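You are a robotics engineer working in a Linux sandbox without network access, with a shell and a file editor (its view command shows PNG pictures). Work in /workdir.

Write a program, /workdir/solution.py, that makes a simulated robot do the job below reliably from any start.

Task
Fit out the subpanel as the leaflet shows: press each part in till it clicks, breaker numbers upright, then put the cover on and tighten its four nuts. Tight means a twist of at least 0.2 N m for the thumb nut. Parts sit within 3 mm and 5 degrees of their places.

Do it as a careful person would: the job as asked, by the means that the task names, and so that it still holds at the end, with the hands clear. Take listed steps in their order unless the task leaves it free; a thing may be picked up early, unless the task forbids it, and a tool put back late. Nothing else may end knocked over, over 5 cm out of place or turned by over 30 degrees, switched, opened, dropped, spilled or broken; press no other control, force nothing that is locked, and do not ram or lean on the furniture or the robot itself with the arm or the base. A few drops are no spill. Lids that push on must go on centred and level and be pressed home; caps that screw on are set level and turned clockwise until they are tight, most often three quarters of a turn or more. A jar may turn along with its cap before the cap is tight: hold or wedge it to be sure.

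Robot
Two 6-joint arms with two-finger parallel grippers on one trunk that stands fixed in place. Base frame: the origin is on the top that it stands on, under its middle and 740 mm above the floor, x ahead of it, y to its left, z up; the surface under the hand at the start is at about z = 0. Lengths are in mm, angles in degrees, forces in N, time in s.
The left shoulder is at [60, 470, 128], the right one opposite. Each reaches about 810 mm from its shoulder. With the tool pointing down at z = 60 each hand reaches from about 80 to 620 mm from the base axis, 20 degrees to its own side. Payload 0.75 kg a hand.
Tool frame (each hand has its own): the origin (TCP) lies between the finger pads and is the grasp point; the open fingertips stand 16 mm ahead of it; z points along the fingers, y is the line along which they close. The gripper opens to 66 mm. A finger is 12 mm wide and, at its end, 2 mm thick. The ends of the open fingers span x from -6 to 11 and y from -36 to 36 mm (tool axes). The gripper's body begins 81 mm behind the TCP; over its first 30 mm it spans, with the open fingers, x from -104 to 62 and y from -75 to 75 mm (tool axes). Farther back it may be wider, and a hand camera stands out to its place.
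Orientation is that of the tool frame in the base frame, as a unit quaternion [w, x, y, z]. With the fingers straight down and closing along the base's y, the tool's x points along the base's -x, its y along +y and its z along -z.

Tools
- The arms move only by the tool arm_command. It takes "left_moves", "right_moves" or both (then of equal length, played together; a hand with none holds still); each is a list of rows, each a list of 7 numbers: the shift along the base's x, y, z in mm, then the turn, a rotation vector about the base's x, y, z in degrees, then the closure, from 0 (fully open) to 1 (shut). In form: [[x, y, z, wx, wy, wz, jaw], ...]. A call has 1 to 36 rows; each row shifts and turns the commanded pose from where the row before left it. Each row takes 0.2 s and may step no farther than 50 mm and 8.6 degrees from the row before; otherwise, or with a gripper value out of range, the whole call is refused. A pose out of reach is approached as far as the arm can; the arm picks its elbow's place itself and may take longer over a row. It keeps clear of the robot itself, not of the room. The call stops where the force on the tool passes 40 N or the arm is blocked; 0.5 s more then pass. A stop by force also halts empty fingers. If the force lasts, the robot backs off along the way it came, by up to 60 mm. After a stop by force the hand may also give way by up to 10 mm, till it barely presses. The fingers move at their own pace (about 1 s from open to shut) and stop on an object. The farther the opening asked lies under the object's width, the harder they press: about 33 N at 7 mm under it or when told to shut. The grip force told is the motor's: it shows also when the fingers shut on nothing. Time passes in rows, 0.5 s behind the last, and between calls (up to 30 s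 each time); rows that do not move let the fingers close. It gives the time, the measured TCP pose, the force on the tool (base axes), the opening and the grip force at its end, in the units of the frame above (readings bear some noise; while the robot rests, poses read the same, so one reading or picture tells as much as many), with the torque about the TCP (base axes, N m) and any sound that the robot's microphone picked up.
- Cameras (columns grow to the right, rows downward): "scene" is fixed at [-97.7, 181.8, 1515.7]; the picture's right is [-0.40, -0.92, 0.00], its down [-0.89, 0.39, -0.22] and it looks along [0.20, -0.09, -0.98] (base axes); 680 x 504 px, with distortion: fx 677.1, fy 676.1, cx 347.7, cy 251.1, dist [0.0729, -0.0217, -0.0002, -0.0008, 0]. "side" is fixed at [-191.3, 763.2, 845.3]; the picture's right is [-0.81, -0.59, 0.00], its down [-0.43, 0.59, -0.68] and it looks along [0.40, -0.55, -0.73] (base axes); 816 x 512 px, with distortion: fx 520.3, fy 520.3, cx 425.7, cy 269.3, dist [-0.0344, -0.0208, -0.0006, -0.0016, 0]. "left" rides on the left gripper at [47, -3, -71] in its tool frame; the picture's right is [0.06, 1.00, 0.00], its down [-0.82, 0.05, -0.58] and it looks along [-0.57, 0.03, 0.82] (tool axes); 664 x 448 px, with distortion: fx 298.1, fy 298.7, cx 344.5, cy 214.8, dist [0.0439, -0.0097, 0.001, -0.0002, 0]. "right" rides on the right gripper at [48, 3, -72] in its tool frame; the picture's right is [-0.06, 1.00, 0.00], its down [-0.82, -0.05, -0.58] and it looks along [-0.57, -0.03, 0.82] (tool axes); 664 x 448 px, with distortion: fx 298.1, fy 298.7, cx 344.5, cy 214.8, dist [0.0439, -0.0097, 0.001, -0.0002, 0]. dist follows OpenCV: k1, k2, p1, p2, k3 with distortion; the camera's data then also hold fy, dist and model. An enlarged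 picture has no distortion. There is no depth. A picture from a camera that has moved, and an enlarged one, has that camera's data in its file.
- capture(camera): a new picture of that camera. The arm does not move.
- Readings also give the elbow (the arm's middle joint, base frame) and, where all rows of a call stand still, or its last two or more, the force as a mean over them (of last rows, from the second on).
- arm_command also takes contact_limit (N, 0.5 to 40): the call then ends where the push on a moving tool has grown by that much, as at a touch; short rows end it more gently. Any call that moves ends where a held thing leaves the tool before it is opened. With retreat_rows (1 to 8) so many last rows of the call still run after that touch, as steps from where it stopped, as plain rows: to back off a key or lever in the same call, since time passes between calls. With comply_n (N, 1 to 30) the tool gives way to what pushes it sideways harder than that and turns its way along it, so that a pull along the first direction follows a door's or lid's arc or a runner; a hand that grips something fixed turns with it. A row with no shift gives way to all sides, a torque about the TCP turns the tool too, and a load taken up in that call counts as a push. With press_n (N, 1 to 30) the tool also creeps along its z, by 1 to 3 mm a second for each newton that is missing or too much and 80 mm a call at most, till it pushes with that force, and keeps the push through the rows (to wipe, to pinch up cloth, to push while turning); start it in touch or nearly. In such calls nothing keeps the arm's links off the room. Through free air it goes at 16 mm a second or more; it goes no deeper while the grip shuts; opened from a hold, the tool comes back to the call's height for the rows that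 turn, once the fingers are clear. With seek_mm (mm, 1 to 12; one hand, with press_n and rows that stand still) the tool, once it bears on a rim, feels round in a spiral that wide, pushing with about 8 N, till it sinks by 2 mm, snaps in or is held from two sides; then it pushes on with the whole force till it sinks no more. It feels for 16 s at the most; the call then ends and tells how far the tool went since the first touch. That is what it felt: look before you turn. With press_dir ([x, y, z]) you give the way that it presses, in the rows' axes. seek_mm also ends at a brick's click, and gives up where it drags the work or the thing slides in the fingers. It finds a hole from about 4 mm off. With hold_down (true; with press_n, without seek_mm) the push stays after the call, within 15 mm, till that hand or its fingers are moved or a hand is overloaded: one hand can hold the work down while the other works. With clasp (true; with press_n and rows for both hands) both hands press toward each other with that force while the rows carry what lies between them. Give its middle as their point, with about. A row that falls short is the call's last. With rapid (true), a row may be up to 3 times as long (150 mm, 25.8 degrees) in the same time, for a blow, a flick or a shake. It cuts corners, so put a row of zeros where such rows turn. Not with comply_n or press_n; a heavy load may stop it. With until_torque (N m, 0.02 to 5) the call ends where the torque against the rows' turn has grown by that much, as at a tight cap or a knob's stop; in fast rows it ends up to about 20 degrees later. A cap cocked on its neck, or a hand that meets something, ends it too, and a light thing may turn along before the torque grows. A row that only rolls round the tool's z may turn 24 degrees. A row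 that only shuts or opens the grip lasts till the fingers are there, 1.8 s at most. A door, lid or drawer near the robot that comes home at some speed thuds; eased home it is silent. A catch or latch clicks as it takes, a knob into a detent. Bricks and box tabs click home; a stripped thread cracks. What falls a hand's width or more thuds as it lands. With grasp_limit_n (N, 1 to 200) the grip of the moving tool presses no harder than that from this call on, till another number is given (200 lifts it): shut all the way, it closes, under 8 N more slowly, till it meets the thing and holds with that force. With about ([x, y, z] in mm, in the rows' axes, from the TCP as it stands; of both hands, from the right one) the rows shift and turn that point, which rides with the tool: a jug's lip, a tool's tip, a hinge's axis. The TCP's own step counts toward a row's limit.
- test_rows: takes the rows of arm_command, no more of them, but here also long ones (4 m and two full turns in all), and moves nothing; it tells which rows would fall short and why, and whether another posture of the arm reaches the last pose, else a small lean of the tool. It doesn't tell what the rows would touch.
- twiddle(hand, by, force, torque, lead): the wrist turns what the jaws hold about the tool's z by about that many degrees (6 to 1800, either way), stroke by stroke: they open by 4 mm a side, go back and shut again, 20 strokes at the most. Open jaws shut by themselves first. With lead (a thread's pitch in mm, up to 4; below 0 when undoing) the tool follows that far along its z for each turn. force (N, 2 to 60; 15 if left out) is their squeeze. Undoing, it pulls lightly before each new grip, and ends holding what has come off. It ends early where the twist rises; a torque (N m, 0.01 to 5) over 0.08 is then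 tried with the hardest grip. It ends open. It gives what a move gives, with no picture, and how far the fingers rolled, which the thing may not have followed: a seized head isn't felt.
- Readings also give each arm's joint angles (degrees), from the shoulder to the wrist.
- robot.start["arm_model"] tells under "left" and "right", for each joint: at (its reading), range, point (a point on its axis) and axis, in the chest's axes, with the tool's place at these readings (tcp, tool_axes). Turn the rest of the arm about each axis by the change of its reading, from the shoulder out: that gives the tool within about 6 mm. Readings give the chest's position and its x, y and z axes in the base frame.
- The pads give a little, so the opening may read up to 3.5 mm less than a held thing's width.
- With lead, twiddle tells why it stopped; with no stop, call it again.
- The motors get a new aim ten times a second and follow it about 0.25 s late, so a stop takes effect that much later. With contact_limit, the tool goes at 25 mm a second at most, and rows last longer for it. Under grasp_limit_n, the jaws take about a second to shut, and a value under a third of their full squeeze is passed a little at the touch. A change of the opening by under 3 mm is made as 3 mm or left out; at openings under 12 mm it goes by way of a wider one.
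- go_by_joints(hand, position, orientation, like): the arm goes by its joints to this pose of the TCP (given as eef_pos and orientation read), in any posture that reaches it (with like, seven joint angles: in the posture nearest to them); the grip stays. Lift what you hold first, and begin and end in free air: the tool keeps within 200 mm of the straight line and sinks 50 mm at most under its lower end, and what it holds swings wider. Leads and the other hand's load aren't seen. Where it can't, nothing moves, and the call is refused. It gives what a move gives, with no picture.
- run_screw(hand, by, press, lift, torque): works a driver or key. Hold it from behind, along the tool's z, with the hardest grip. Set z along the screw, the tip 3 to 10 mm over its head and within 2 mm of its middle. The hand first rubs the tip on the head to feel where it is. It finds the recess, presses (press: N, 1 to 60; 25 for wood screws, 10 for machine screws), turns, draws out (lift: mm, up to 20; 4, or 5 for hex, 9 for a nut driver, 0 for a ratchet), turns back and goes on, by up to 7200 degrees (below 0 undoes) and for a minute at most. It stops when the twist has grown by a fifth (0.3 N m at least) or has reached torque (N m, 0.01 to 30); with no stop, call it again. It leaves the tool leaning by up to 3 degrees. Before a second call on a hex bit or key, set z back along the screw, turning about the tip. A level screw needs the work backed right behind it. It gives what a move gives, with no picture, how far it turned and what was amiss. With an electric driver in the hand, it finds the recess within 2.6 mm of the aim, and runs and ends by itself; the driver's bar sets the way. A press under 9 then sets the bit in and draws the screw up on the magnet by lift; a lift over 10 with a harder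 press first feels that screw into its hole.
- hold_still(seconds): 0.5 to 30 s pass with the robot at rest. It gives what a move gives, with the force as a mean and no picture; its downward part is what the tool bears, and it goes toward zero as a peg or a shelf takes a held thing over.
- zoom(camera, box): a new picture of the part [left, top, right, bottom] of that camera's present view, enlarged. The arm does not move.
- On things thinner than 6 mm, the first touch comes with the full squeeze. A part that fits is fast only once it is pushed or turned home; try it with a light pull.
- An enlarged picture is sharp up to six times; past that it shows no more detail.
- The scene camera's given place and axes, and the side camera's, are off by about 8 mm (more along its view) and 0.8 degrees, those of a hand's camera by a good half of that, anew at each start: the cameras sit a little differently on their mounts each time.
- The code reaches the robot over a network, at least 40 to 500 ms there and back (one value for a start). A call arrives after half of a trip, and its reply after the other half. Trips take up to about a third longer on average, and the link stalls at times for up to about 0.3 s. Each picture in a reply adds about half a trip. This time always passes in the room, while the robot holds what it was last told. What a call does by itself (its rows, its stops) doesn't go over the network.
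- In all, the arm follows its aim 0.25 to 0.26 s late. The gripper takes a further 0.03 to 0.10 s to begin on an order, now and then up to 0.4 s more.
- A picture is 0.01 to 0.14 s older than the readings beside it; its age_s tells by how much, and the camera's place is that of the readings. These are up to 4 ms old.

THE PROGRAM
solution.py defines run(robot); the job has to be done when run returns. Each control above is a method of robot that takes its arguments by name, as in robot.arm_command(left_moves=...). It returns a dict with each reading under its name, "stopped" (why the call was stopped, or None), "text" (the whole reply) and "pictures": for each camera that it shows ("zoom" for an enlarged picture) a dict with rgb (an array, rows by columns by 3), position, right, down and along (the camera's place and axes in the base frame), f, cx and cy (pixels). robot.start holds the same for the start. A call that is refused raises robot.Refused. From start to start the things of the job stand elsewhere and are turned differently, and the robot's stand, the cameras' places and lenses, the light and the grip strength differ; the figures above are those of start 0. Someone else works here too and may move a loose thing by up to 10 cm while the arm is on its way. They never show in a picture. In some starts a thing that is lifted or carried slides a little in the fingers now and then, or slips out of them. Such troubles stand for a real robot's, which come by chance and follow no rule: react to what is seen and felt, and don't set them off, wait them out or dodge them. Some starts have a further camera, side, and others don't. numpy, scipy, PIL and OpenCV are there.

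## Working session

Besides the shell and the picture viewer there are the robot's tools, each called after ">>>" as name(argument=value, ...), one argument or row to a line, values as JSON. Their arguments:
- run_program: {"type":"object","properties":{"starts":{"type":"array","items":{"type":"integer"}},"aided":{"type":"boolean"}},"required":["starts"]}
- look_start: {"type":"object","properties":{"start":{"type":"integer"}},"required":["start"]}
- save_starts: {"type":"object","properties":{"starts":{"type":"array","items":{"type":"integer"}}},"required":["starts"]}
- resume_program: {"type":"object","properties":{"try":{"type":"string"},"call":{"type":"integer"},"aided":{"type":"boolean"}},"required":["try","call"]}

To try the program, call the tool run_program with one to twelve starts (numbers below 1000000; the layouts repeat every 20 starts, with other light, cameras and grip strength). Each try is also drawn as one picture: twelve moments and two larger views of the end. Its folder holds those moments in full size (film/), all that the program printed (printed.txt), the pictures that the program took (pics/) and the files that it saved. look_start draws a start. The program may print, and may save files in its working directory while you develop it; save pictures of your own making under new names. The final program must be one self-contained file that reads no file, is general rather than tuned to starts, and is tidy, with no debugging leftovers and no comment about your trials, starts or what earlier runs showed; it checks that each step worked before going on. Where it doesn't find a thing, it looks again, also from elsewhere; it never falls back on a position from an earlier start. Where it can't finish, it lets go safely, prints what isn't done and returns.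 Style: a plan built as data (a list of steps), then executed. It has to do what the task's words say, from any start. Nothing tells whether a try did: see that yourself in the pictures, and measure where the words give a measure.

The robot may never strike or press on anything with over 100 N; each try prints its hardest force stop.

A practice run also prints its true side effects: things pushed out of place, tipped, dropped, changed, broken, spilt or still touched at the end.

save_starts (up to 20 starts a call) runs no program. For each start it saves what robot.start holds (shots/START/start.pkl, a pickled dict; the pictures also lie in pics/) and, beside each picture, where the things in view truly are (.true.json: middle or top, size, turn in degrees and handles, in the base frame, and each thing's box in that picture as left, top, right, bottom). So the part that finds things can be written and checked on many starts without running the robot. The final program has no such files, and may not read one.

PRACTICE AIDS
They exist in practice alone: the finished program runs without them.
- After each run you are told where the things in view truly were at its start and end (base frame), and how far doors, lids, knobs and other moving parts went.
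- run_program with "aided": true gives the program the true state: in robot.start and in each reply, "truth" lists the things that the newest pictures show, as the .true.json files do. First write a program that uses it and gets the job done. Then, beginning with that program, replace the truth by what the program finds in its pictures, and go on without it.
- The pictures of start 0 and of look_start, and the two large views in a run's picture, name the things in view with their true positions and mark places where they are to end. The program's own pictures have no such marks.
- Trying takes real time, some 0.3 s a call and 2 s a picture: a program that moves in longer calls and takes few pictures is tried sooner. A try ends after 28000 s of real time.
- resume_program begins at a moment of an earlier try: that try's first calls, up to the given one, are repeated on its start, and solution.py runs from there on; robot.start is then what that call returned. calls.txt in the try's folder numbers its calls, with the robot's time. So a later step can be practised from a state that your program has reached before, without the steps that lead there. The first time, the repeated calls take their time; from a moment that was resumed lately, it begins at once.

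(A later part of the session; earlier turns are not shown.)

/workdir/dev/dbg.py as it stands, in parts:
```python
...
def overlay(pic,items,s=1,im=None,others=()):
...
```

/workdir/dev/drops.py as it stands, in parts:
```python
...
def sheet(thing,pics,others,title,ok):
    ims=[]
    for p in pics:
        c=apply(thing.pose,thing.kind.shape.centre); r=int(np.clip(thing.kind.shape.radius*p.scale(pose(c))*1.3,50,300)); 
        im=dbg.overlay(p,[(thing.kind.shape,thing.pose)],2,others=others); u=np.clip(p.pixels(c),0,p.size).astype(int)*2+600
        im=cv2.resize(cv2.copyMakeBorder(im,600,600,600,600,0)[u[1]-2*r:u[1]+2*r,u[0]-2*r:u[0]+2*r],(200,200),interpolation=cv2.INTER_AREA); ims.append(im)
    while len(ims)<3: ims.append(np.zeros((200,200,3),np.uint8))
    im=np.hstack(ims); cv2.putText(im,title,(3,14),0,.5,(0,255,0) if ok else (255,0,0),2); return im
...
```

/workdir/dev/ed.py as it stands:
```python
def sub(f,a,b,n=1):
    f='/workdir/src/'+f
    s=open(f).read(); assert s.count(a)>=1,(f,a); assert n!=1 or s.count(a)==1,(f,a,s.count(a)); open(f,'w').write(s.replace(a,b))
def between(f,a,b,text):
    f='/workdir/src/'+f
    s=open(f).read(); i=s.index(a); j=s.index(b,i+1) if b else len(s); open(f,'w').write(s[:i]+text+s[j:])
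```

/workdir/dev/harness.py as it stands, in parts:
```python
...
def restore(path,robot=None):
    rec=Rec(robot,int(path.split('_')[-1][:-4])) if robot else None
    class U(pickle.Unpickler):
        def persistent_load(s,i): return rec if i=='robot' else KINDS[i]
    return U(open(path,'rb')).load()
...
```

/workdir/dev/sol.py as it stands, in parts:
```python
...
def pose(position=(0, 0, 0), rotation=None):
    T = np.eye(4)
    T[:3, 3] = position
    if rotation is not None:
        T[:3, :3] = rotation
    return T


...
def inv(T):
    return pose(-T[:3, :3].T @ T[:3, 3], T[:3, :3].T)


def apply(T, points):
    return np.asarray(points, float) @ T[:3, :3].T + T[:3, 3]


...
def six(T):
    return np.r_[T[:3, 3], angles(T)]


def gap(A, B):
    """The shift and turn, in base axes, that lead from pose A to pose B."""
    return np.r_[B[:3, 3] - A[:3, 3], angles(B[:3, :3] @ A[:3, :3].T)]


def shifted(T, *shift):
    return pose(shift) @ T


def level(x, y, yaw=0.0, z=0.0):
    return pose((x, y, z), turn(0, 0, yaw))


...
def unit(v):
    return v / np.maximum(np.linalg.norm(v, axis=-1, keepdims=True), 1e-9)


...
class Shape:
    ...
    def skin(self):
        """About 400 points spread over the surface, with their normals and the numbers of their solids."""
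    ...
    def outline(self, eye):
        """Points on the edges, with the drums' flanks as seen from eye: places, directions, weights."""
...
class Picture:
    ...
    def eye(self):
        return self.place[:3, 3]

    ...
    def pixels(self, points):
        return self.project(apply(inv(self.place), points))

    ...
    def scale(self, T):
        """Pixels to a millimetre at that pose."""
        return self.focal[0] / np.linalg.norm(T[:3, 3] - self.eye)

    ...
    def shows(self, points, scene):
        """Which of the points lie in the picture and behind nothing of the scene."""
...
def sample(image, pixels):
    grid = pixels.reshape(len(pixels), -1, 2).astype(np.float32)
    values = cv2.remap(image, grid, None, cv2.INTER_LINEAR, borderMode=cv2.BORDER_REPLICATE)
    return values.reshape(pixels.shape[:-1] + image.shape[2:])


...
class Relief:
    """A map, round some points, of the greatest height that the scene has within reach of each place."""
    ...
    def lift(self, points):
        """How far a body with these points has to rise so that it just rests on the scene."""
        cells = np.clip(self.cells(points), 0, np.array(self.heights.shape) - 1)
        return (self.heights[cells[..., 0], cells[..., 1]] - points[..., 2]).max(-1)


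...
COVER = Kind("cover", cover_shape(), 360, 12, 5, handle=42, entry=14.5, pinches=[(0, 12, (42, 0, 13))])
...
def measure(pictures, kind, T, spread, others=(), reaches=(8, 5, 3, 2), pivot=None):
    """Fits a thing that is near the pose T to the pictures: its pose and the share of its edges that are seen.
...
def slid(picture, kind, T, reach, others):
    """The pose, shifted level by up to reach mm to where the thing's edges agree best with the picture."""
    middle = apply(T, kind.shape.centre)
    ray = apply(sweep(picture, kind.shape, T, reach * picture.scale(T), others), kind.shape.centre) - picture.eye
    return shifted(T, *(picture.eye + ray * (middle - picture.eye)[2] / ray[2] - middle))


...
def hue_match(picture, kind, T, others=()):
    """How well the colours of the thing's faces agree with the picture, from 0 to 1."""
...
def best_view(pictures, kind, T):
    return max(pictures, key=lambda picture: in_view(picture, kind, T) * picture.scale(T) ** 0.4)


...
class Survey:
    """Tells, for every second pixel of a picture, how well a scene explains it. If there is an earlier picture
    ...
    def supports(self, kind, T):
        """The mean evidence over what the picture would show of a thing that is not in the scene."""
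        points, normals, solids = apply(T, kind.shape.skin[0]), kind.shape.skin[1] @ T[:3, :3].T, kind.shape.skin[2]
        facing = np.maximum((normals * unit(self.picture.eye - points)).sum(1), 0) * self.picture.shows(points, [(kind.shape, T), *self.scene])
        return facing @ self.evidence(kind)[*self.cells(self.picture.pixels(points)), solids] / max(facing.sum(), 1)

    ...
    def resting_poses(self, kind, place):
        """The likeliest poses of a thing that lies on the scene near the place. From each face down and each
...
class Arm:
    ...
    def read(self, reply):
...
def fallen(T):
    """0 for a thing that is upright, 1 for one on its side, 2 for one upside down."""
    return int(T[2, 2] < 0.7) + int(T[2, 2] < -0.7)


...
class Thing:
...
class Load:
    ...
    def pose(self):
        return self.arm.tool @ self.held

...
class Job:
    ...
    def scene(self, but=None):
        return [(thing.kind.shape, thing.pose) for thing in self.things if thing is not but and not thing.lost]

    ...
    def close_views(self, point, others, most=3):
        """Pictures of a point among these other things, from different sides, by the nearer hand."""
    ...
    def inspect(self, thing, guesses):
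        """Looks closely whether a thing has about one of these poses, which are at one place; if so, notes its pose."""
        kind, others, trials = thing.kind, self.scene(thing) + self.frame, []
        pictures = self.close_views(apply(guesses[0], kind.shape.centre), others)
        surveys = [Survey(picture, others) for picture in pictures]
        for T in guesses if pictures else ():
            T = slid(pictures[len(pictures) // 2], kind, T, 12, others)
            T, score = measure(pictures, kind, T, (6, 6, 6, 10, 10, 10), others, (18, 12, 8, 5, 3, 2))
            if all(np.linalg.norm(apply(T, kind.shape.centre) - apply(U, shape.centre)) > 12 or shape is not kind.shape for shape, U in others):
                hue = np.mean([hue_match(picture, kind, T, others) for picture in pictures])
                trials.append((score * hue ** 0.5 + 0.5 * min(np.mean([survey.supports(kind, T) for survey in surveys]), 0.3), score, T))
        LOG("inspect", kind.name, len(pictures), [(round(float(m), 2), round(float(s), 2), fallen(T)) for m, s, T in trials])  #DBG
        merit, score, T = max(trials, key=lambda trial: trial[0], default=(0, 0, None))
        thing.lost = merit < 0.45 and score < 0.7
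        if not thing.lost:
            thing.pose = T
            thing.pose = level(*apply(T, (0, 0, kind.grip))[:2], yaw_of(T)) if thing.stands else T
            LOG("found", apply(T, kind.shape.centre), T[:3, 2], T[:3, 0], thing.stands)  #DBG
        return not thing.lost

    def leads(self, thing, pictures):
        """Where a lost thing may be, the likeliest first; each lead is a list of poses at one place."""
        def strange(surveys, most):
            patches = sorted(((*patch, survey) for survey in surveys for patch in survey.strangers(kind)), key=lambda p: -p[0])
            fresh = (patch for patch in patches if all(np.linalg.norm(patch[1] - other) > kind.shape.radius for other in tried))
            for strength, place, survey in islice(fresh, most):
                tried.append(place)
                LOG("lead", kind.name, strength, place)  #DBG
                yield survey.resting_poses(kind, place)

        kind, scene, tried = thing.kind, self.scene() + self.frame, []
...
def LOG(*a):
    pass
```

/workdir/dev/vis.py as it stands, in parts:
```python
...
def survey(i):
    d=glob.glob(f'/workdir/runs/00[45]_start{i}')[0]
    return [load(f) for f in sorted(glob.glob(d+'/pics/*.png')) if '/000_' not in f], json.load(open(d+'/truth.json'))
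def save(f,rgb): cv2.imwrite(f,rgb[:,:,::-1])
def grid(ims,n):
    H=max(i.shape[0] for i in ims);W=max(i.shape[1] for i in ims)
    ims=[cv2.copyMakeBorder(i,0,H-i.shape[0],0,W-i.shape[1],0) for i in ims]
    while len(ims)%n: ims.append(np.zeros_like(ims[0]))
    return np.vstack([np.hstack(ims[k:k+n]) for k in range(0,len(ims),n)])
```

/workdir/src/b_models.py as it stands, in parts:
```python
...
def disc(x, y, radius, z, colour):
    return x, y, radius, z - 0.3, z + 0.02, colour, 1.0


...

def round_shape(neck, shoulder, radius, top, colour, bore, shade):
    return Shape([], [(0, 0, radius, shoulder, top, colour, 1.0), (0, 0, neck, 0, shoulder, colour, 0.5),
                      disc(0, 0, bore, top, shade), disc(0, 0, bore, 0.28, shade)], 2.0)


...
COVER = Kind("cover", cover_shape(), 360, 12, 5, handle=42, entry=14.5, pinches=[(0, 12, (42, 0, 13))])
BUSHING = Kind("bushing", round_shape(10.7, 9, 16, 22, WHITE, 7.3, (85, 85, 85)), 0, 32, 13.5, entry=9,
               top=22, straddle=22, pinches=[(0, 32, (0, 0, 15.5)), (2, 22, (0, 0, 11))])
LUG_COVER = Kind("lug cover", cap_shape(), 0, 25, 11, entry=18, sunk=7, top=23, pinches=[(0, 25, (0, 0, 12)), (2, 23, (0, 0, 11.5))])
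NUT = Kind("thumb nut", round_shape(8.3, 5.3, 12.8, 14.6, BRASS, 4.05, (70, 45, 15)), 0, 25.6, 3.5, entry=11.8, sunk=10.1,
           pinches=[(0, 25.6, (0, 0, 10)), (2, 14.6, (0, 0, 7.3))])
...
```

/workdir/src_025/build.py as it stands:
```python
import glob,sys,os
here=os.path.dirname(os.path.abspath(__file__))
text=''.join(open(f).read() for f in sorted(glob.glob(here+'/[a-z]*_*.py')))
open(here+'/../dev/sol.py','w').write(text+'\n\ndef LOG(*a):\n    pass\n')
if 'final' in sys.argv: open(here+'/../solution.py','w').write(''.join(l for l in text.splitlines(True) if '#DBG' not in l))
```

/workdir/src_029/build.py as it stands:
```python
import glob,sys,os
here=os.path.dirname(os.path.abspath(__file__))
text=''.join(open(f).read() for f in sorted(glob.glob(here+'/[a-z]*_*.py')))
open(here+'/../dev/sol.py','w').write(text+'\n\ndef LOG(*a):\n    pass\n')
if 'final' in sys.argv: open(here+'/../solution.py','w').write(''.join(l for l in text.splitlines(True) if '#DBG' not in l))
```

View /tmp/a.png

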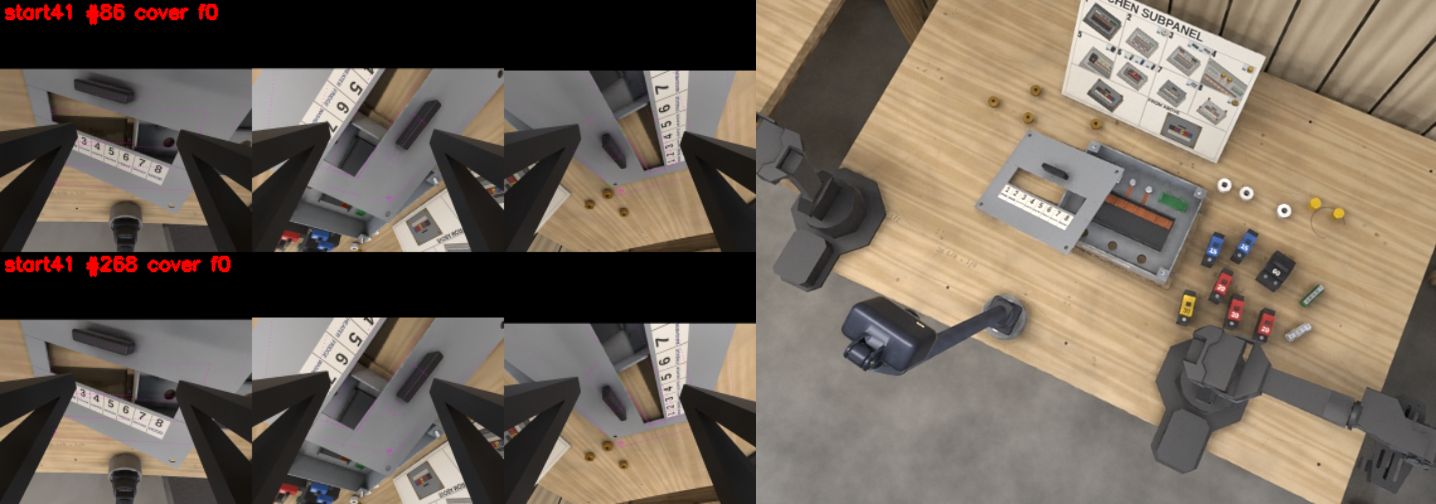

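```bash
cd /workdir && cat > /tmp/t.py <<'E'
import sys; sys.path.insert(0,'/workdir/dev')
from harness import *
from sol import *
import glob
for f in ['runs/030_start41/look_80.pkl','runs/030_start42/look_82.pkl','runs/030_start43/look_81.pkl','runs/030_start47/look_81.pkl']:
    job,pics=restore(f)
    thing=[t for t in job.things if t.kind is COVER][0]; thing.lost=True
    gs=next(job.leads(thing,pics)); others=job.scene()+job.frame
    print(f)
    for g in gs[:6]:
        p=best_view(pics,COVER,g); t=time.time()
        T=slid(p,COVER,g,25,others)
        T,s=measure([p],COVER,T,(15,15,10,8,8,10),others,(24,24,16,12,8,5,3,2))
        print('  ',six(g).round(),six(T).round(),round(s,2),round(p.scale(g),2),round(time.time()-t,1))
E
python /tmp/t.py
```

```text
runs/030_start41/look_80.pkl
   [307.  13.  58.  -3.   7.   2.] [300.  20.  79. -12.   4.  -5.] 0.58 1.12 0.4
   [297.  19.  86. -15. -22.  -2.] [306.  41.  62. -23.   1.  -7.] 0.86 1.14 0.2
   [301.  41.  56.   1.  34. 169.] [302.  40.  47.  19.  28. 168.] 0.51 1.11 0.3
   [ 299.    0.   69.    2.    1. -179.] [299.  28.  58.  19.  22. 170.] 0.39 1.13 0.3
   [336.  25.  67.  -1.  -1. -93.] [316.  22. 106. -12.   9. -94.] 0.37 0.43 0.4
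   [331.  23.  74.   1.   4.  86.] [312.  25.  94.  15.  16.  86.] 0.38 1.12 0.3
runs/030_start42/look_82.pkl
   [321. 252.  50. -16.   1.  -5.] [323. 261.  52. -20.   2.  -6.] 0.81 1.09 0.2
   [319. 249.  55.  -3.  22. 171.] [329. 281. -23.   3.  21. 173.] 0.45 1.09 0.3
   [312. 217.  77.   7.  17.   1.] [323. 260.  53. -20.   2.  -6.] 0.81 1.12 0.2
   [350. 251.  75.   3.  -3. -96.] [348. 241.  91.  -1.   7. -94.] 0.44 1.11 0.3
   [354. 255.  67.   0.   0.  84.] [348. 243.  83.   9.   0.  86.] 0.45 1.1 0.3
   [352. 242.  93.   8. -15.  88.] [347. 238.  99.   5.   3.  85.] 0.39 0.43 0.4
runs/030_start43/look_81.pkl
   [337. 313.  46. -17.  -1.  -2.] [339. 319.  52. -20.  -1.  -3.] 0.83 1.2 0.2
   [332. 283.  64.  -1.   2.   1.] [339. 319.  53. -20.  -0.  -3.] 0.83 1.23 0.2
   [331. 309.  66. -10.  35. 174.] [302. 292. 137.  -4.  38. 171.] 0.36 1.22 0.3
   [ 331.  284.   64.    2.  -11. -178.] [351. 342. -17.   1.  23. 177.] 0.48 1.23 0.3
   [ 335.  256.   72.   -0.   16. -172.] [ 322.  260.   90.  -21.   16. -175.] 0.32 0.47 0.4
   [337. 312.  79.  29.  11. 105.] [338. 298.  90.  24.  19.  98.] 0.25 1.23 0.3
runs/030_start47/look_81.pkl
   [308. 256.  55. -18.   1.  -9.] [311. 259.  55. -19.   2.  -8.] 0.83 1.11 0.2
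   [299. 232.  78. -11. -16.  -6.] [311. 260.  56. -20.   2.  -8.] 0.83 0.43 0.3
   [298. 218.  84.   5. -11.  -4.] [311. 260.  56. -20.   2.  -8.] 0.83 0.44 0.2
   [300. 219.  68.  12.   7.  -1.] [312. 260.  54. -20.   1.  -8.] 0.83 0.43 0.2
   [307. 248.  57.  -7.  24. 171.] [312. 260.  54.   2.  30. 169.] 0.61 0.42 0.3
   [305. 266.  81.  19.  26.  81.] [316. 258.  60.  27.  12.  87.] 0.29 1.13 0.3
```

```bash
cd /workdir && python - <<'E'
import sys; sys.path.insert(0,'dev')
from ed import *
s=open('src/c_find.py').read()
s+='''

def laid_flat(kind, T, others):
    """The pose nearest to T in which a thing lies with a face, or a round one with its flank, on what is under it."""
    faces = [*np.eye(3), *-np.eye(3)] if kind.period else [(0, 0, 1), (0, 0, -1), unit(T[2, :3] * (1, 1, 0))]
    up, middle = T[:3, :3] @ max(faces, key=lambda face: T[2, :3] @ face), apply(T, kind.shape.centre)
    flat = pose(middle, Rotation.align_vectors([(0, 0, 1)], [up])[0].as_matrix()) @ pose(-middle) @ T
    inner = middle + (apply(flat, kind.shape.skin[0]) - middle) * (0.7, 0.7, 1)
    return shifted(flat, 0, 0, Relief(others, inner).lift(inner))


def identify(pictures, kind, guesses, others):
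    """How a thing lies that is near these guesses, from close pictures of it: the merit of the best pose,
    the share of its edges that are seen, and that pose. Lying flat counts for more than leaning."""
    surveys, options, trials = [Survey(picture, others) for picture in pictures], [], []
    for T in guesses:
        T = slid(pictures[len(pictures) // 2], kind, T, 12, others)
        T = measure(pictures, kind, T, (6, 6, 6, 10, 10, 10), others, (18, 12, 8, 5, 3, 2))[0]
        options.append((T, 0))
        if np.abs(gap(T, flat := laid_flat(kind, T, others))[2:5] / (0.8 * kind.shape.radius, 25, 25)).max() < 1:
            T = measure(pictures, kind, flat, (4, 4, 0.5, 0.1, 0.1, 8), others, (8, 5, 3, 2))[0]
            options.append((laid_flat(kind, T, others), 0.07))
    for T, bonus in options:
        if all(shape is not kind.shape or np.linalg.norm(apply(T, shape.centre) - apply(U, shape.centre)) > 12 for shape, U in others):
            score = np.mean([measure([picture], kind, T, (1, 1, 0.5, 0.1, 0.1, 0.3), others, (4, 3, 2))[1] for picture in pictures])
            hue = np.mean([hue_match(picture, kind, T, others) for picture in pictures])
            support = np.mean([survey.supports(kind, T) for survey in surveys])
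            trials.append((score * hue ** 0.5 + 0.5 * min(support, 0.3) + bonus, score, T))
    LOG("inspect", kind.name, len(pictures), [(round(float(m), 2), round(float(s), 2), fallen(T), round(float(T[2, 2]), 2)) for m, s, T in sorted(trials, key=lambda t: -t[0])[:9]])  #DBG
    return max(trials, key=lambda trial: trial[0], default=(0, 0, None))
'''
open('src/c_find.py','w').write(s)
between('f_job.py','''        kind, others, trials = thing.kind, self.scene(thing) + self.frame, []''','''        thing.lost = merit < 0.45''','''        kind, others = thing.kind, self.scene(thing) + self.frame
        pictures = self.close_views(apply(guesses[0], kind.shape.centre), others)
        merit, score, T = identify(pictures, kind, guesses if pictures else [], others)
''')
sub('f_job.py','''                yield survey.resting_poses(kind, place)
''','''                guesses = survey.resting_poses(kind, place)
                yield sharpened([survey.picture for survey in surveys], kind, guesses, scene) if kind is COVER else guesses
''')
sub('c_find.py','''def laid_flat(''','''def sharpened(pictures, kind, guesses, others):
    """The best of these rough poses of a large thing, moved onto its edges."""
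    trials = []
    for T in guesses:
        picture = best_view(pictures, kind, T)
        trials.append(measure([picture], kind, slid(picture, kind, T, 25, others), (15, 15, 10, 8, 8, 10), others,
                              (24, 24, 16, 12, 8, 5, 3, 2)))
    return [T for T, _ in sorted(trials, key=lambda trial: -trial[1])[:3]]


def laid_flat(''')
E
python src/build.py
cat > dev/t_ident.py <<'E'
from harness import *
from sol import *
import glob,sys,sol,drops,vis
OUT=[]
sol.LOG=lambda *a: OUT.append(a)
fs=[f for g in sys.argv[2:] for f in sorted(glob.glob(g))]
ims=[]
for f in fs:
    kind,guesses,others,pics,T0,ok=restore(f)
    for p in pics: p.__dict__.pop('tint',None) if '027_' in f else None
    t=time.time(); m,s,T=identify(pics,kind,guesses if pics else [],others)
    rival=[x for x in OUT[-1][3] if T is not None and x[2]!=fallen(T)][:1]
    print(f[5:-4],kind.name,'old',ok,fallen(T0),'new',round(m,2),round(s,2),*(() if T is None else (fallen(T),T[:3,2].round(2),apply(T,kind.shape.centre).round(),'rival',rival)),round(time.time()-t),flush=True)
    if T is not None and m>0.4: ims.append(drops.sheet(Thing(kind,T),pics,others,f'{f.split("start")[1][:-4]} {kind.name} f{fallen(T)} {m:.2f}',True))
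if ims: vis.save(sys.argv[1],vis.grid([cv2.resize(i,None,fx=.75,fy=.75,interpolation=cv2.INTER_AREA) for i in ims],3))
E
(python dev/t_ident.py /tmp/a.png 'runs/030_start4[0234]/insp_*.pkl' > /tmp/o0 2>&1 & python dev/t_ident.py /tmp/b.png 'runs/030_start4[57]/insp_*.pkl' 'runs/029*/insp_*.pkl' > /tmp/o1 2>&1; wait); cat /tmp/o0 /tmp/o1
```

```text
030_start40/insp_137 thumb nut old True 0 new 0.93 0.74 0 [-0. -0.  1.] [456. 333.   7.] rival [] 7
030_start40/insp_242 thumb nut old True 1 new 0.83 0.63 1 [ 1.   -0.02 -0.  ] [450.  32.  13.] rival [(0.49, 0.36, 2, -0.72)] 9
030_start40/insp_263 thumb nut old True 1 new 0.95 0.75 1 [-1. -0. -0.] [392. 352.  13.] rival [(0.57, 0.47, 0, 0.72)] 3
030_start40/insp_313 thumb nut old True 0 new 0.92 0.74 0 [-0. -0.  1.] [336. 404.   7.] rival [(0.69, 0.51, 2, -1.0)] 4
030_start40/insp_85 cover old True 0 new 0.84 0.72 0 [0.   0.39 0.92] [297. 296.  70.] rival [] 22
030_start42/insp_143 thumb nut old True 0 new 0.62 0.52 0 [ 0.17 -0.27  0.95] [302. 239.   9.] rival [(0.58, 0.48, 2, -0.95)] 9
030_start42/insp_163 thumb nut old True 0 new 0.83 0.64 0 [-0.  0.  1.] [423. 460.   7.] rival [(0.69, 0.5, 2, -1.0)] 3
030_start42/insp_286 thumb nut old True 2 new 0.79 0.6 2 [-0. -0. -1.] [181. -44.   7.] rival [(0.76, 0.58, 0, 1.0)] 10
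030_start42/insp_88 cover old True 0 new 0.8 0.69 0 [0.05 0.33 0.94] [324. 266.  63.] rival [] 9
030_start43/insp_140 thumb nut old True 0 new 0.8 0.62 0 [ 0. -0.  1.] [413. 374.   7.] rival [(0.64, 0.44, 2, -1.0)] 5
030_start43/insp_266 thumb nut old True 0 new 0.6 0.48 0 [ 0. -0.  1.] [ 61. -56.   7.] rival [(0.55, 0.49, 2, -0.99)] 10
030_start43/insp_294 thumb nut old True 0 new 0.58 0.44 0 [ 0. -0.  1.] [ 60. -57.   7.] rival [(0.55, 0.47, 2, -0.99)] 10
030_start43/insp_344 red breaker old False 0 new -0.78 0.0 1 [-0.66  0.75 -0.  ] [102. 671.  13.] rival [] 10
030_start43/insp_350 red breaker old True 0 new 0.88 0.69 0 [-0.  0.  1.] [275. -96.  35.] rival [(0.28, 0.23, 1, -0.0)] 13
030_start43/insp_356 thumb nut old True 1 new 0.74 0.54 1 [-0.4  -0.91  0.  ] [267. -69.  21.] rival [] 7
030_start43/insp_87 cover old True 0 new 0.83 0.72 0 [0.01 0.34 0.94] [339. 324.  64.] rival [] 9
030_start44/insp_139 thumb nut old True 0 new 0.85 0.68 2 [-0. -0. -1.] [289. 322.   7.] rival [(0.79, 0.62, 0, 1.0)] 7
030_start44/insp_87 cover old True 0 new 0.85 0.74 0 [0.   0.36 0.93] [287. 320.  65.] rival [] 7
030_start45/insp_143 thumb nut old True 0 new 0.78 0.62 0 [ 0. -0.  1.] [303. 292.   7.] rival [] 13
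030_start45/insp_257 thumb nut old True 0 new 0.77 0.6 0 [ 0. -0.  1.] [129.  62.   7.] rival [] 9
030_start45/insp_291 thumb nut old True 0 new 0.78 0.67 0 [-0.  0.  1.] [386. -17.  77.] rival [] 13
030_start45/insp_313 thumb nut old True 0 new 0.85 0.66 0 [0. 0. 1.] [ 465. -415.    7.] rival [(0.69, 0.57, 2, -0.99)] 4
030_start45/insp_85 cover old True 0 new 0.86 0.75 0 [0.05 0.34 0.94] [321. 304.  67.] rival [] 14
030_start47/insp_139 thumb nut old True 0 new 0.81 0.62 0 [ 0. -0.  1.] [426. 280.   7.] rival [(0.66, 0.53, 2, -0.98)] 7
030_start47/insp_262 thumb nut old True 2 new 0.8 0.61 2 [ 0. -0. -1.] [167. -29.   7.] rival [(0.78, 0.59, 0, 1.0)] 15
030_start47/insp_293 thumb nut old True 2 new 0.77 0.58 2 [-0.  0. -1.] [167. -30.   7.] rival [(0.77, 0.58, 0, 1.0)] 13
030_start47/insp_87 cover old True 0 new 0.82 0.7 0 [0.05 0.34 0.94] [313. 266.  63.] rival [] 11
029_start31/insp_199 ground bar old True 0 new 0.76 0.66 0 [0. 0. 1.] [ 391. -370.   13.] rival [] 7
029_start31/insp_471 cover old False 0 new 1.02 0.85 0 [-0.  0.  1.] [315. 420.  12.] rival [] 8
029_start31/insp_477 cover old False 0 new 0.01 0.04 0 [ 0. -0.  1.] [285. 364.  22.] rival [] 3
029_start31/insp_483 cover old False 0 new 1.09 0.92 0 [-0. -0.  1.] [315. 421.  12.] rival [] 4
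029_start31/insp_645 cover old False 0 new 1.02 0.86 0 [0. 0. 1.] [315. 420.  12.] rival [] 11
029_start31/insp_651 cover old False 0 new 0.02 0.06 0 [-0.  0.  1.] [283. 366.  22.] rival [] 3
029_start31/insp_657 cover old False 0 new 1.03 0.86 0 [ 0. -0.  1.] [315. 420.  12.] rival [] 3
029_start33/insp_263 lug cover old True 0 new 0.78 0.66 0 [0. 0. 1.] [317. 111.  31.] rival [(0.62, 0.47, 1, 0.0)] 6
029_start33/insp_284 lug cover old True 0 new 0.75 0.62 0 [0. 0. 1.] [140. 114.  12.] rival [(0.53, 0.42, 2, -1.0)] 4
029_start33/insp_573 thumb nut old True 0 new 0.67 0.56 0 [-0. -0.  1.] [354. 407.   7.] rival [(0.58, 0.44, 2, -1.0)] 7
029_start36/insp_175 neutral bar old True 2 new 0.66 0.58 2 [ 0.36 -0.03 -0.93] [184.  26.   5.] rival [(0.47, 0.43, 1, 0.13)] 13
029_start36/insp_199 neutral bar old True 1 new 0.57 0.51 1 [-1.    0.07  0.  ] [125. 173.  30.] rival [(-0.18, 0.07, 2, -1.0)] 6
029_start36/insp_221 neutral bar old True 0 new 0.85 0.66 0 [ 0. -0.  1.] [141. 197.  13.] rival [(0.76, 0.66, 2, -1.0)] 4
029_start37/insp_117 bushing old True 0 new 1.02 0.89 0 [ 0. -0.  1.] [ 590. -277.   11.] rival [] 5
029_start38/insp_303 red breaker old True 0 new 0.97 0.79 0 [-0.  0.  1.] [ 225. -211.   34.] rival [(0.18, 0.25, 1, 0.05)] 13
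029_start38/insp_657 thumb nut old True 1 new 0.92 0.74 1 [-0.91 -0.41 -0.  ] [468. 368.  13.] rival [] 7
029_start38/insp_701 thumb nut old True 0 new 0.89 0.71 0 [-0.  0.  1.] [443. 474.   7.] rival [(0.66, 0.55, 2, -1.0)] 4
029_start39/insp_179 neutral bar old True 2 new 0.7 0.53 2 [-0.  0. -1.] [178.  99.  13.] rival [] 13
029_start39/insp_200 neutral bar old True 1 new 0.52 0.44 1 [-1.   -0.01  0.  ] [126. 171.  30.] rival [(-0.04, 0.17, 0, 1.0)] 7
029_start39/insp_244 neutral bar old True 0 new 0.65 0.48 0 [ 0. -0.  1.] [ 457. -379.   13.] rival [(0.43, 0.31, 2, -1.0)] 5
```

```bash
cd /workdir && cat > /tmp/t.py <<'E'
import sys; sys.path.insert(0,'/workdir/dev')
from harness import *
from sol import *
import sol,dbg,vis
sol.LOG=lambda *a:0
ims=[]
for f in ['030_start42/insp_286','030_start44/insp_139','030_start40/insp_242','030_start42/insp_143','030_start43/insp_266']:
    kind,guesses,others,pics,T0,ok=restore('runs/'+f+'.pkl')
    m,s,T=identify(pics,kind,guesses[:5],others)
    for p in pics:
        U=measure([p],kind,T,(1,1,.5,.1,.1,.3),others,(4,3,2))[0]
        c=p.pixels(apply(T,kind.shape.centre)).astype(int); r=40
        a=cv2.resize(p.rgb[c[1]-r:c[1]+r,c[0]-r:c[0]+r],(240,240),interpolation=cv2.INTER_CUBIC)
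        b=dbg.overlay(p,[(kind.shape,U)],3,others=others)[3*(c[1]-r):3*(c[1]+r),3*(c[0]-r):3*(c[0]+r)]
        ims+=[a,b]
vis.save('/tmp/a.png',vis.grid(ims,6))
E
python /tmp/t.py
```

```text
(no output)
```

View /tmp/a.png

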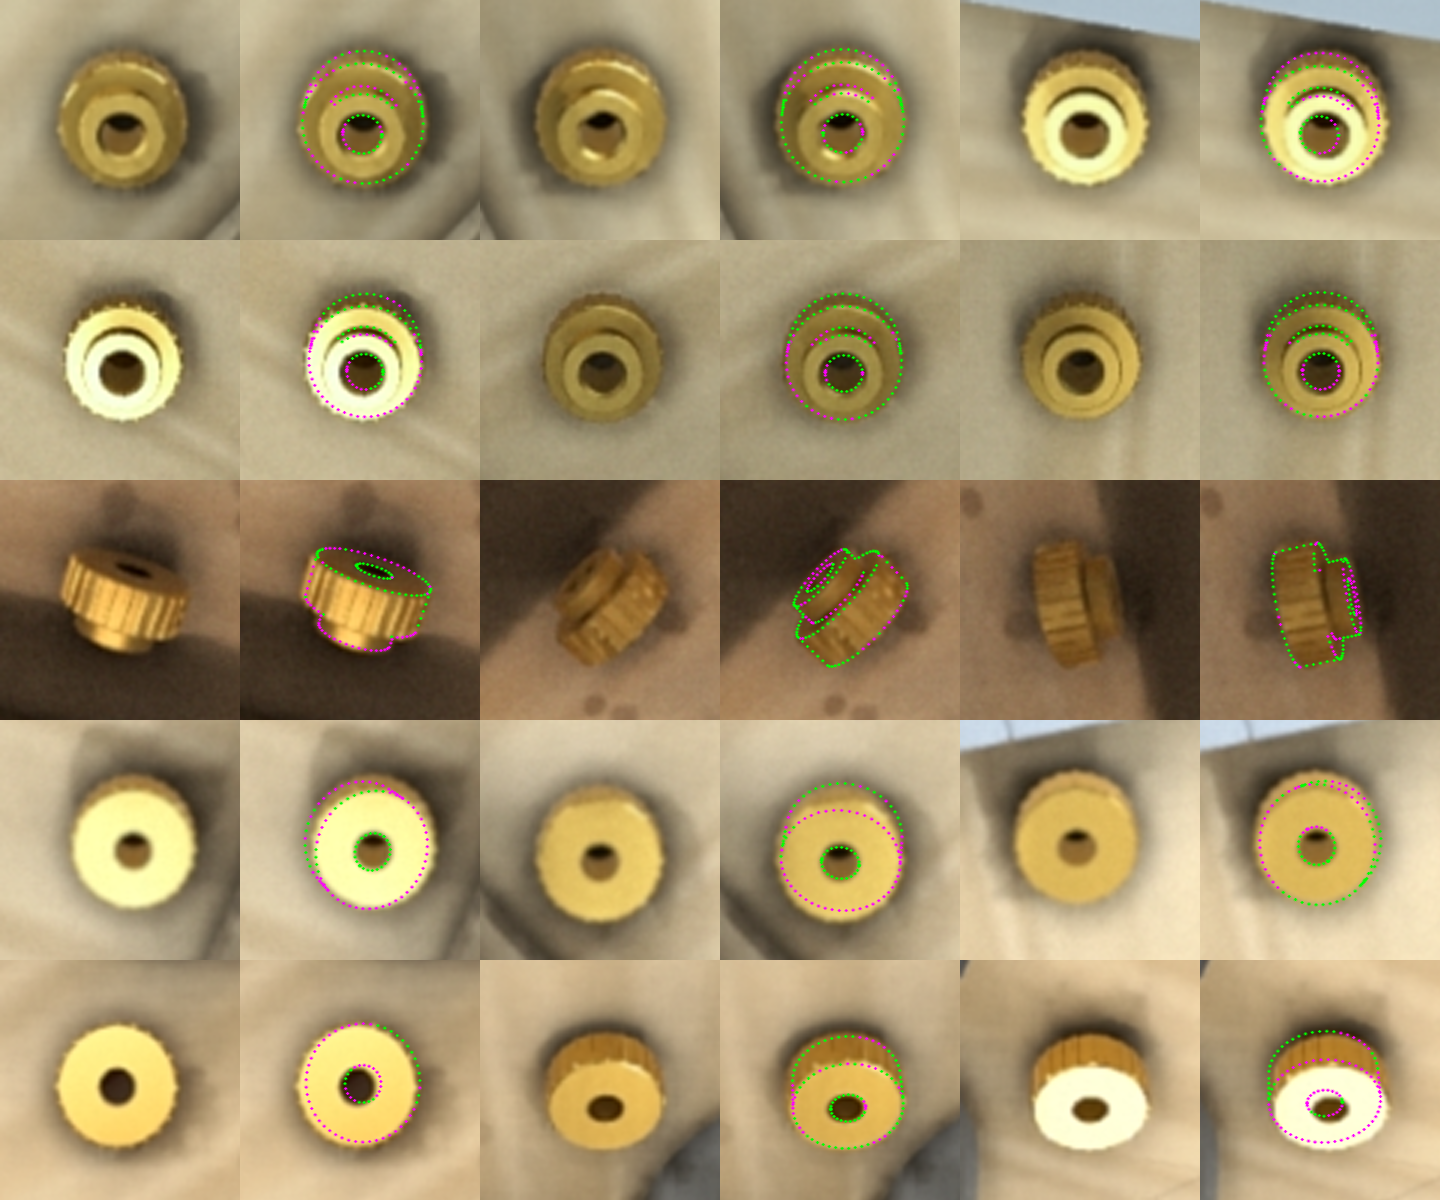

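```bash
cd /workdir && python - <<'E'
import sys; sys.path.insert(0,'dev')
from ed import *
sub('c_find.py','''def identify(''','''def stray_edges(picture, kind, T, others):
    """The share of a thing's upper faces where the picture has an edge and the thing has none."""
    shape, tones = kind.shape, picture.tones(0.7)
    faces, edges = shape.skin[0][shape.skin[1] @ T[2, :3] > 0.9], shape.outline(apply(inv(T), picture.eye))[0]
    faces, edges = (picture.pixels(points[picture.shows(points, [(shape, T), *others])]) for points in (apply(T, faces), apply(T, edges)))
    faces = faces[np.linalg.norm(faces[:, None] - edges, axis=-1).min(1, initial=9) > 3.5]
    if not len(faces):
        return 0.0
    steps = [np.linalg.norm(sample(tones, faces + by) - sample(tones, faces - by), axis=-1) for by in 1.5 * np.eye(2)]
    return np.sum(np.hypot(*steps) > 0.07) / (len(faces) + 15)


def identify(''')
sub('c_find.py','''            trials.append((score * hue ** 0.5 + 0.5 * min(support, 0.3) + bonus, score, T))
''','''            stray = 0 if kind.period else np.mean([stray_edges(picture, kind, T, others) for picture in pictures])
            trials.append((score * hue ** 0.5 + 0.5 * min(support, 0.3) - 0.5 * stray + bonus, score, T))
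''')
sub('b_models.py','''def round_shape(neck, shoulder, radius, top, colour, bore, shade):''','''def round_shape(neck, shoulder, radius, top, colour, bore, mouth, shade):''')
sub('b_models.py','''disc(0, 0, bore, 0.28, shade)], 2.0)''','''disc(0, 0, mouth, 0.28, shade)], 2.0)''')
sub('b_models.py','''WHITE, 7.3, (85''','''WHITE, 7.3, 7.3, (85''')
sub('b_models.py','''BRASS, 4.05, (70''','''BRASS, 4.05, 4.7, (70''')
E
python src/build.py
sed -i 's/^    for p in pics: p.__dict__.*/    if os.environ.get("KIND","") not in kind.name: continue/' dev/t_ident.py
export KIND=nut; (python dev/t_ident.py /tmp/a.png 'runs/030_start4[0234]/insp_*.pkl' > /tmp/o0 2>&1 & python dev/t_ident.py /tmp/b.png 'runs/030_start4[57]/insp_*.pkl' 'runs/029*/insp_*.pkl' > /tmp/o1 2>&1; wait); cat /tmp/o0 /tmp/o1
```

```text
030_start40/insp_137 thumb nut old True 0 new 0.93 0.74 0 [-0. -0.  1.] [456. 333.   7.] rival [] 8
030_start40/insp_242 thumb nut old True 1 new 0.67 0.62 1 [ 1.   -0.02 -0.  ] [450.  32.  13.] rival [] 12
030_start40/insp_263 thumb nut old True 1 new 0.84 0.74 1 [-1. -0. -0.] [392. 352.  13.] rival [(0.57, 0.47, 0, 0.72)] 5
030_start40/insp_313 thumb nut old True 0 new 0.91 0.74 0 [-0. -0.  1.] [336. 404.   7.] rival [(0.54, 0.4, 1, 0.55)] 4
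030_start42/insp_143 thumb nut old True 0 new 0.61 0.52 0 [ 0.17 -0.27  0.95] [302. 239.   9.] rival [(0.42, 0.41, 2, -0.99)] 12
030_start42/insp_163 thumb nut old True 0 new 0.81 0.64 0 [-0.  0.  1.] [423. 460.   7.] rival [(0.54, 0.52, 2, -0.99)] 4
030_start42/insp_286 thumb nut old True 2 new 0.69 0.59 2 [ 0. -0. -1.] [181. -45.   7.] rival [] 13
030_start43/insp_140 thumb nut old True 0 new 0.75 0.62 0 [-0.  0.  1.] [413. 374.   7.] rival [(0.52, 0.39, 1, 0.48)] 6
030_start43/insp_266 thumb nut old True 0 new 0.57 0.48 0 [ 0. -0.  1.] [ 61. -56.   7.] rival [] 9
030_start43/insp_294 thumb nut old True 0 new 0.56 0.44 0 [0. 0. 1.] [ 60. -57.   7.] rival [] 9
030_start43/insp_356 thumb nut old True 1 new 0.58 0.53 1 [-0.4  -0.92  0.  ] [267. -69.  21.] rival [] 10
030_start44/insp_139 thumb nut old True 0 new 0.75 0.75 2 [ 0.01 -0.01 -1.  ] [289. 322.   7.] rival [(0.53, 0.62, 0, 1.0)] 10
030_start45/insp_143 thumb nut old True 0 new 0.75 0.62 0 [ 0. -0.  1.] [303. 292.   7.] rival [] 18
030_start45/insp_257 thumb nut old True 0 new 0.74 0.6 0 [ 0. -0.  1.] [129.  62.   7.] rival [] 14
030_start45/insp_291 thumb nut old True 0 new 0.75 0.67 0 [-0.  0.  1.] [386. -17.  77.] rival [] 16
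030_start45/insp_313 thumb nut old True 0 new 0.85 0.66 0 [0. 0. 1.] [ 465. -415.    7.] rival [(0.56, 0.46, 2, -1.0)] 3
030_start47/insp_139 thumb nut old True 0 new 0.81 0.62 0 [ 0. -0.  1.] [426. 280.   7.] rival [(0.52, 0.43, 2, -1.0)] 5
030_start47/insp_262 thumb nut old True 2 new 0.73 0.63 2 [ 0.  0. -1.] [167. -29.   7.] rival [(0.52, 0.59, 0, 1.0)] 11
030_start47/insp_293 thumb nut old True 2 new 0.69 0.69 2 [ 0.18  0.03 -0.98] [168. -29.   6.] rival [] 16
029_start33/insp_573 thumb nut old True 0 new 0.67 0.56 0 [-0. -0.  1.] [354. 407.   7.] rival [] 6
029_start38/insp_657 thumb nut old True 1 new 0.79 0.74 1 [-0.91 -0.41 -0.  ] [468. 368.  13.] rival [] 6
029_start38/insp_701 thumb nut old True 0 new 0.88 0.71 0 [-0.  0.  1.] [443. 474.   7.] rival [(0.54, 0.45, 2, -1.0)] 5
```

```bash
cd /workdir && python - <<'E'
import sys; sys.path.insert(0,'dev')
from ed import *
between('c_find.py','''    surveys, options, trials = [Survey''','''    for T, bonus in options:''','''    surveys, options, trials = [Survey(picture, others) for picture in pictures], [], []
    for T in guesses:
        T = slid(pictures[len(pictures) // 2], kind, T, 12, others)
        T = measure(pictures, kind, T, (6, 6, 6, 10, 10, 10), others, (18, 12, 8, 5, 3, 2))[0]
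        options.append((T, 0))
        if np.abs(gap(T, flat := laid_flat(kind, T, others))[2:5] / (0.8 * kind.shape.radius, 25, 25)).max() < 1:
            fits = [measure([picture], kind, flat, (4, 4, 0.1, 0.1, 0.1, 8), others, (12, 8, 5, 3))[0] for picture in pictures]
            x, y, *_, yaw = np.median([gap(flat @ middle, U @ middle) for U in fits], axis=0)
            options.append((pose(apply(flat, kind.shape.centre)) @ level(x, y, yaw) @ pose(rotation=flat[:3, :3]) @ inv(middle), 0.1))
''')
sub('c_find.py','''    surveys, options, trials = [Survey(picture, others) for picture in pictures], [], []
''','''    surveys, middle, options, trials = [Survey(picture, others) for picture in pictures], pose(kind.shape.centre), [], []
''')
sub('c_find.py','''(1, 1, 0.5, 0.1, 0.1, 0.3), others, (4, 3, 2))''','''(1, 1, 0.5, 0.1, 0.1, 0.3), others, (6, 4, 3, 2))''')
E
python src/build.py
export KIND=; (python dev/t_ident.py /tmp/a.png 'runs/030_start4[0234]/insp_*.pkl' 'runs/029_start3[13]/insp_*.pkl' > /tmp/o0 2>&1 & python dev/t_ident.py /tmp/b.png 'runs/030_start4[57]/insp_*.pkl' 'runs/029_start3[6789]/insp_*.pkl' > /tmp/o1 2>&1; wait); cat /tmp/o0 /tmp/o1 | grep -v cover
```

```text
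030_start40/insp_137 thumb nut old True 0 new 0.94 0.72 0 [ 0. -0.  1.] [456. 333.   7.] rival [] 8
030_start40/insp_242 thumb nut old True 1 new 0.73 0.64 1 [ 1.   -0.01 -0.  ] [450.  32.  13.] rival [] 13
030_start40/insp_263 thumb nut old True 1 new 0.86 0.74 1 [-1.   -0.01 -0.  ] [392. 352.  13.] rival [(0.57, 0.47, 0, 0.72)] 5
030_start40/insp_313 thumb nut old True 0 new 0.91 0.72 0 [0. 0. 1.] [336. 404.   7.] rival [(0.58, 0.46, 2, -1.0)] 4
030_start42/insp_143 thumb nut old True 0 new 0.61 0.43 0 [-0. -0.  1.] [304. 237.   7.] rival [(0.43, 0.33, 2, -1.0)] 15
030_start42/insp_163 thumb nut old True 0 new 0.86 0.67 0 [-0. -0.  1.] [422. 460.   7.] rival [(0.55, 0.45, 2, -1.0)] 5
030_start42/insp_286 thumb nut old True 2 new 0.74 0.6 2 [-0. -0. -1.] [181. -45.   7.] rival [] 16
030_start43/insp_140 thumb nut old True 0 new 0.77 0.61 0 [ 0. -0.  1.] [412. 374.   7.] rival [(0.52, 0.39, 1, 0.48)] 8
030_start43/insp_266 thumb nut old True 0 new 0.59 0.47 0 [0. 0. 1.] [ 61. -57.   7.] rival [] 13
030_start43/insp_294 thumb nut old True 0 new 0.59 0.46 0 [-0.  0.  1.] [ 60. -58.   7.] rival [] 9
030_start43/insp_344 red breaker old False 0 new -0.75 0.0 1 [-0.66  0.75 -0.  ] [102. 671.  13.] rival [] 9
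030_start43/insp_350 red breaker old True 0 new 0.91 0.68 0 [ 0. -0.  1.] [275. -95.  35.] rival [(0.33, 0.23, 1, -0.0)] 16
030_start43/insp_356 thumb nut old True 1 new 0.6 0.5 1 [-0.41 -0.91  0.  ] [267. -69.  17.] rival [] 9
030_start44/insp_139 thumb nut old True 0 new 0.79 0.7 2 [ 0. -0. -1.] [289. 322.   7.] rival [(0.66, 0.67, 0, 1.0)] 10
029_start31/insp_199 ground bar old True 0 new 0.79 0.66 0 [ 0. -0.  1.] [ 391. -370.   13.] rival [] 7
029_start33/insp_573 thumb nut old True 0 new 0.7 0.56 0 [-0. -0.  1.] [354. 407.   7.] rival [] 6
030_start45/insp_143 thumb nut old True 0 new 0.78 0.63 0 [-0. -0.  1.] [303. 292.   7.] rival [] 19
030_start45/insp_257 thumb nut old True 0 new 0.77 0.59 0 [-0.  0.  1.] [129.  62.   7.] rival [] 14
030_start45/insp_291 thumb nut old True 0 new 0.77 0.67 0 [0. 0. 1.] [386. -17.  77.] rival [] 19
030_start45/insp_313 thumb nut old True 0 new 0.86 0.65 0 [-0.  0.  1.] [ 465. -415.    7.] rival [(0.56, 0.44, 2, -1.0)] 5
030_start47/insp_139 thumb nut old True 0 new 0.86 0.64 0 [0. 0. 1.] [426. 280.   7.] rival [(0.55, 0.42, 2, -1.0)] 8
030_start47/insp_262 thumb nut old True 2 new 0.79 0.66 2 [-0.  0. -1.] [167. -30.   7.] rival [(0.59, 0.62, 0, 1.0)] 13
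030_start47/insp_293 thumb nut old True 2 new 0.69 0.69 2 [ 0.18  0.03 -0.98] [168. -29.   6.] rival [] 18
029_start36/insp_175 neutral bar old True 2 new 0.66 0.59 2 [ 0.36 -0.03 -0.93] [184.  26.   5.] rival [] 14
029_start36/insp_199 neutral bar old True 1 new 0.6 0.51 1 [-1.    0.06  0.  ] [125. 173.  30.] rival [(-0.15, 0.06, 2, -1.0)] 5
029_start36/insp_221 neutral bar old True 0 new 0.88 0.66 0 [ 0. -0.  1.] [141. 197.  13.] rival [(0.76, 0.65, 2, -1.0)] 4
029_start37/insp_117 bushing old True 0 new 0.99 0.9 0 [0. 0. 1.] [ 590. -278.   11.] rival [] 4
029_start38/insp_303 red breaker old True 0 new 1.01 0.81 0 [-0.  0.  1.] [ 224. -212.   34.] rival [(0.19, 0.26, 1, 0.05)] 12
029_start38/insp_657 thumb nut old True 1 new 0.82 0.72 1 [-0.91 -0.42 -0.  ] [468. 368.  13.] rival [] 8
029_start38/insp_701 thumb nut old True 0 new 0.89 0.71 0 [-0.  0.  1.] [443. 474.   7.] rival [(0.57, 0.45, 2, -1.0)] 4
029_start39/insp_179 neutral bar old True 2 new 0.74 0.54 2 [-0. -0. -1.] [178. 100.  13.] rival [] 12
029_start39/insp_200 neutral bar old True 1 new 0.55 0.44 1 [-1.   -0.01  0.  ] [126. 171.  30.] rival [(-0.04, 0.17, 0, 1.0)] 6
029_start39/insp_244 neutral bar old True 0 new 0.66 0.48 0 [ 0. -0.  1.] [ 458. -379.   13.] rival [(0.47, 0.34, 2, -1.0)] 4
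```

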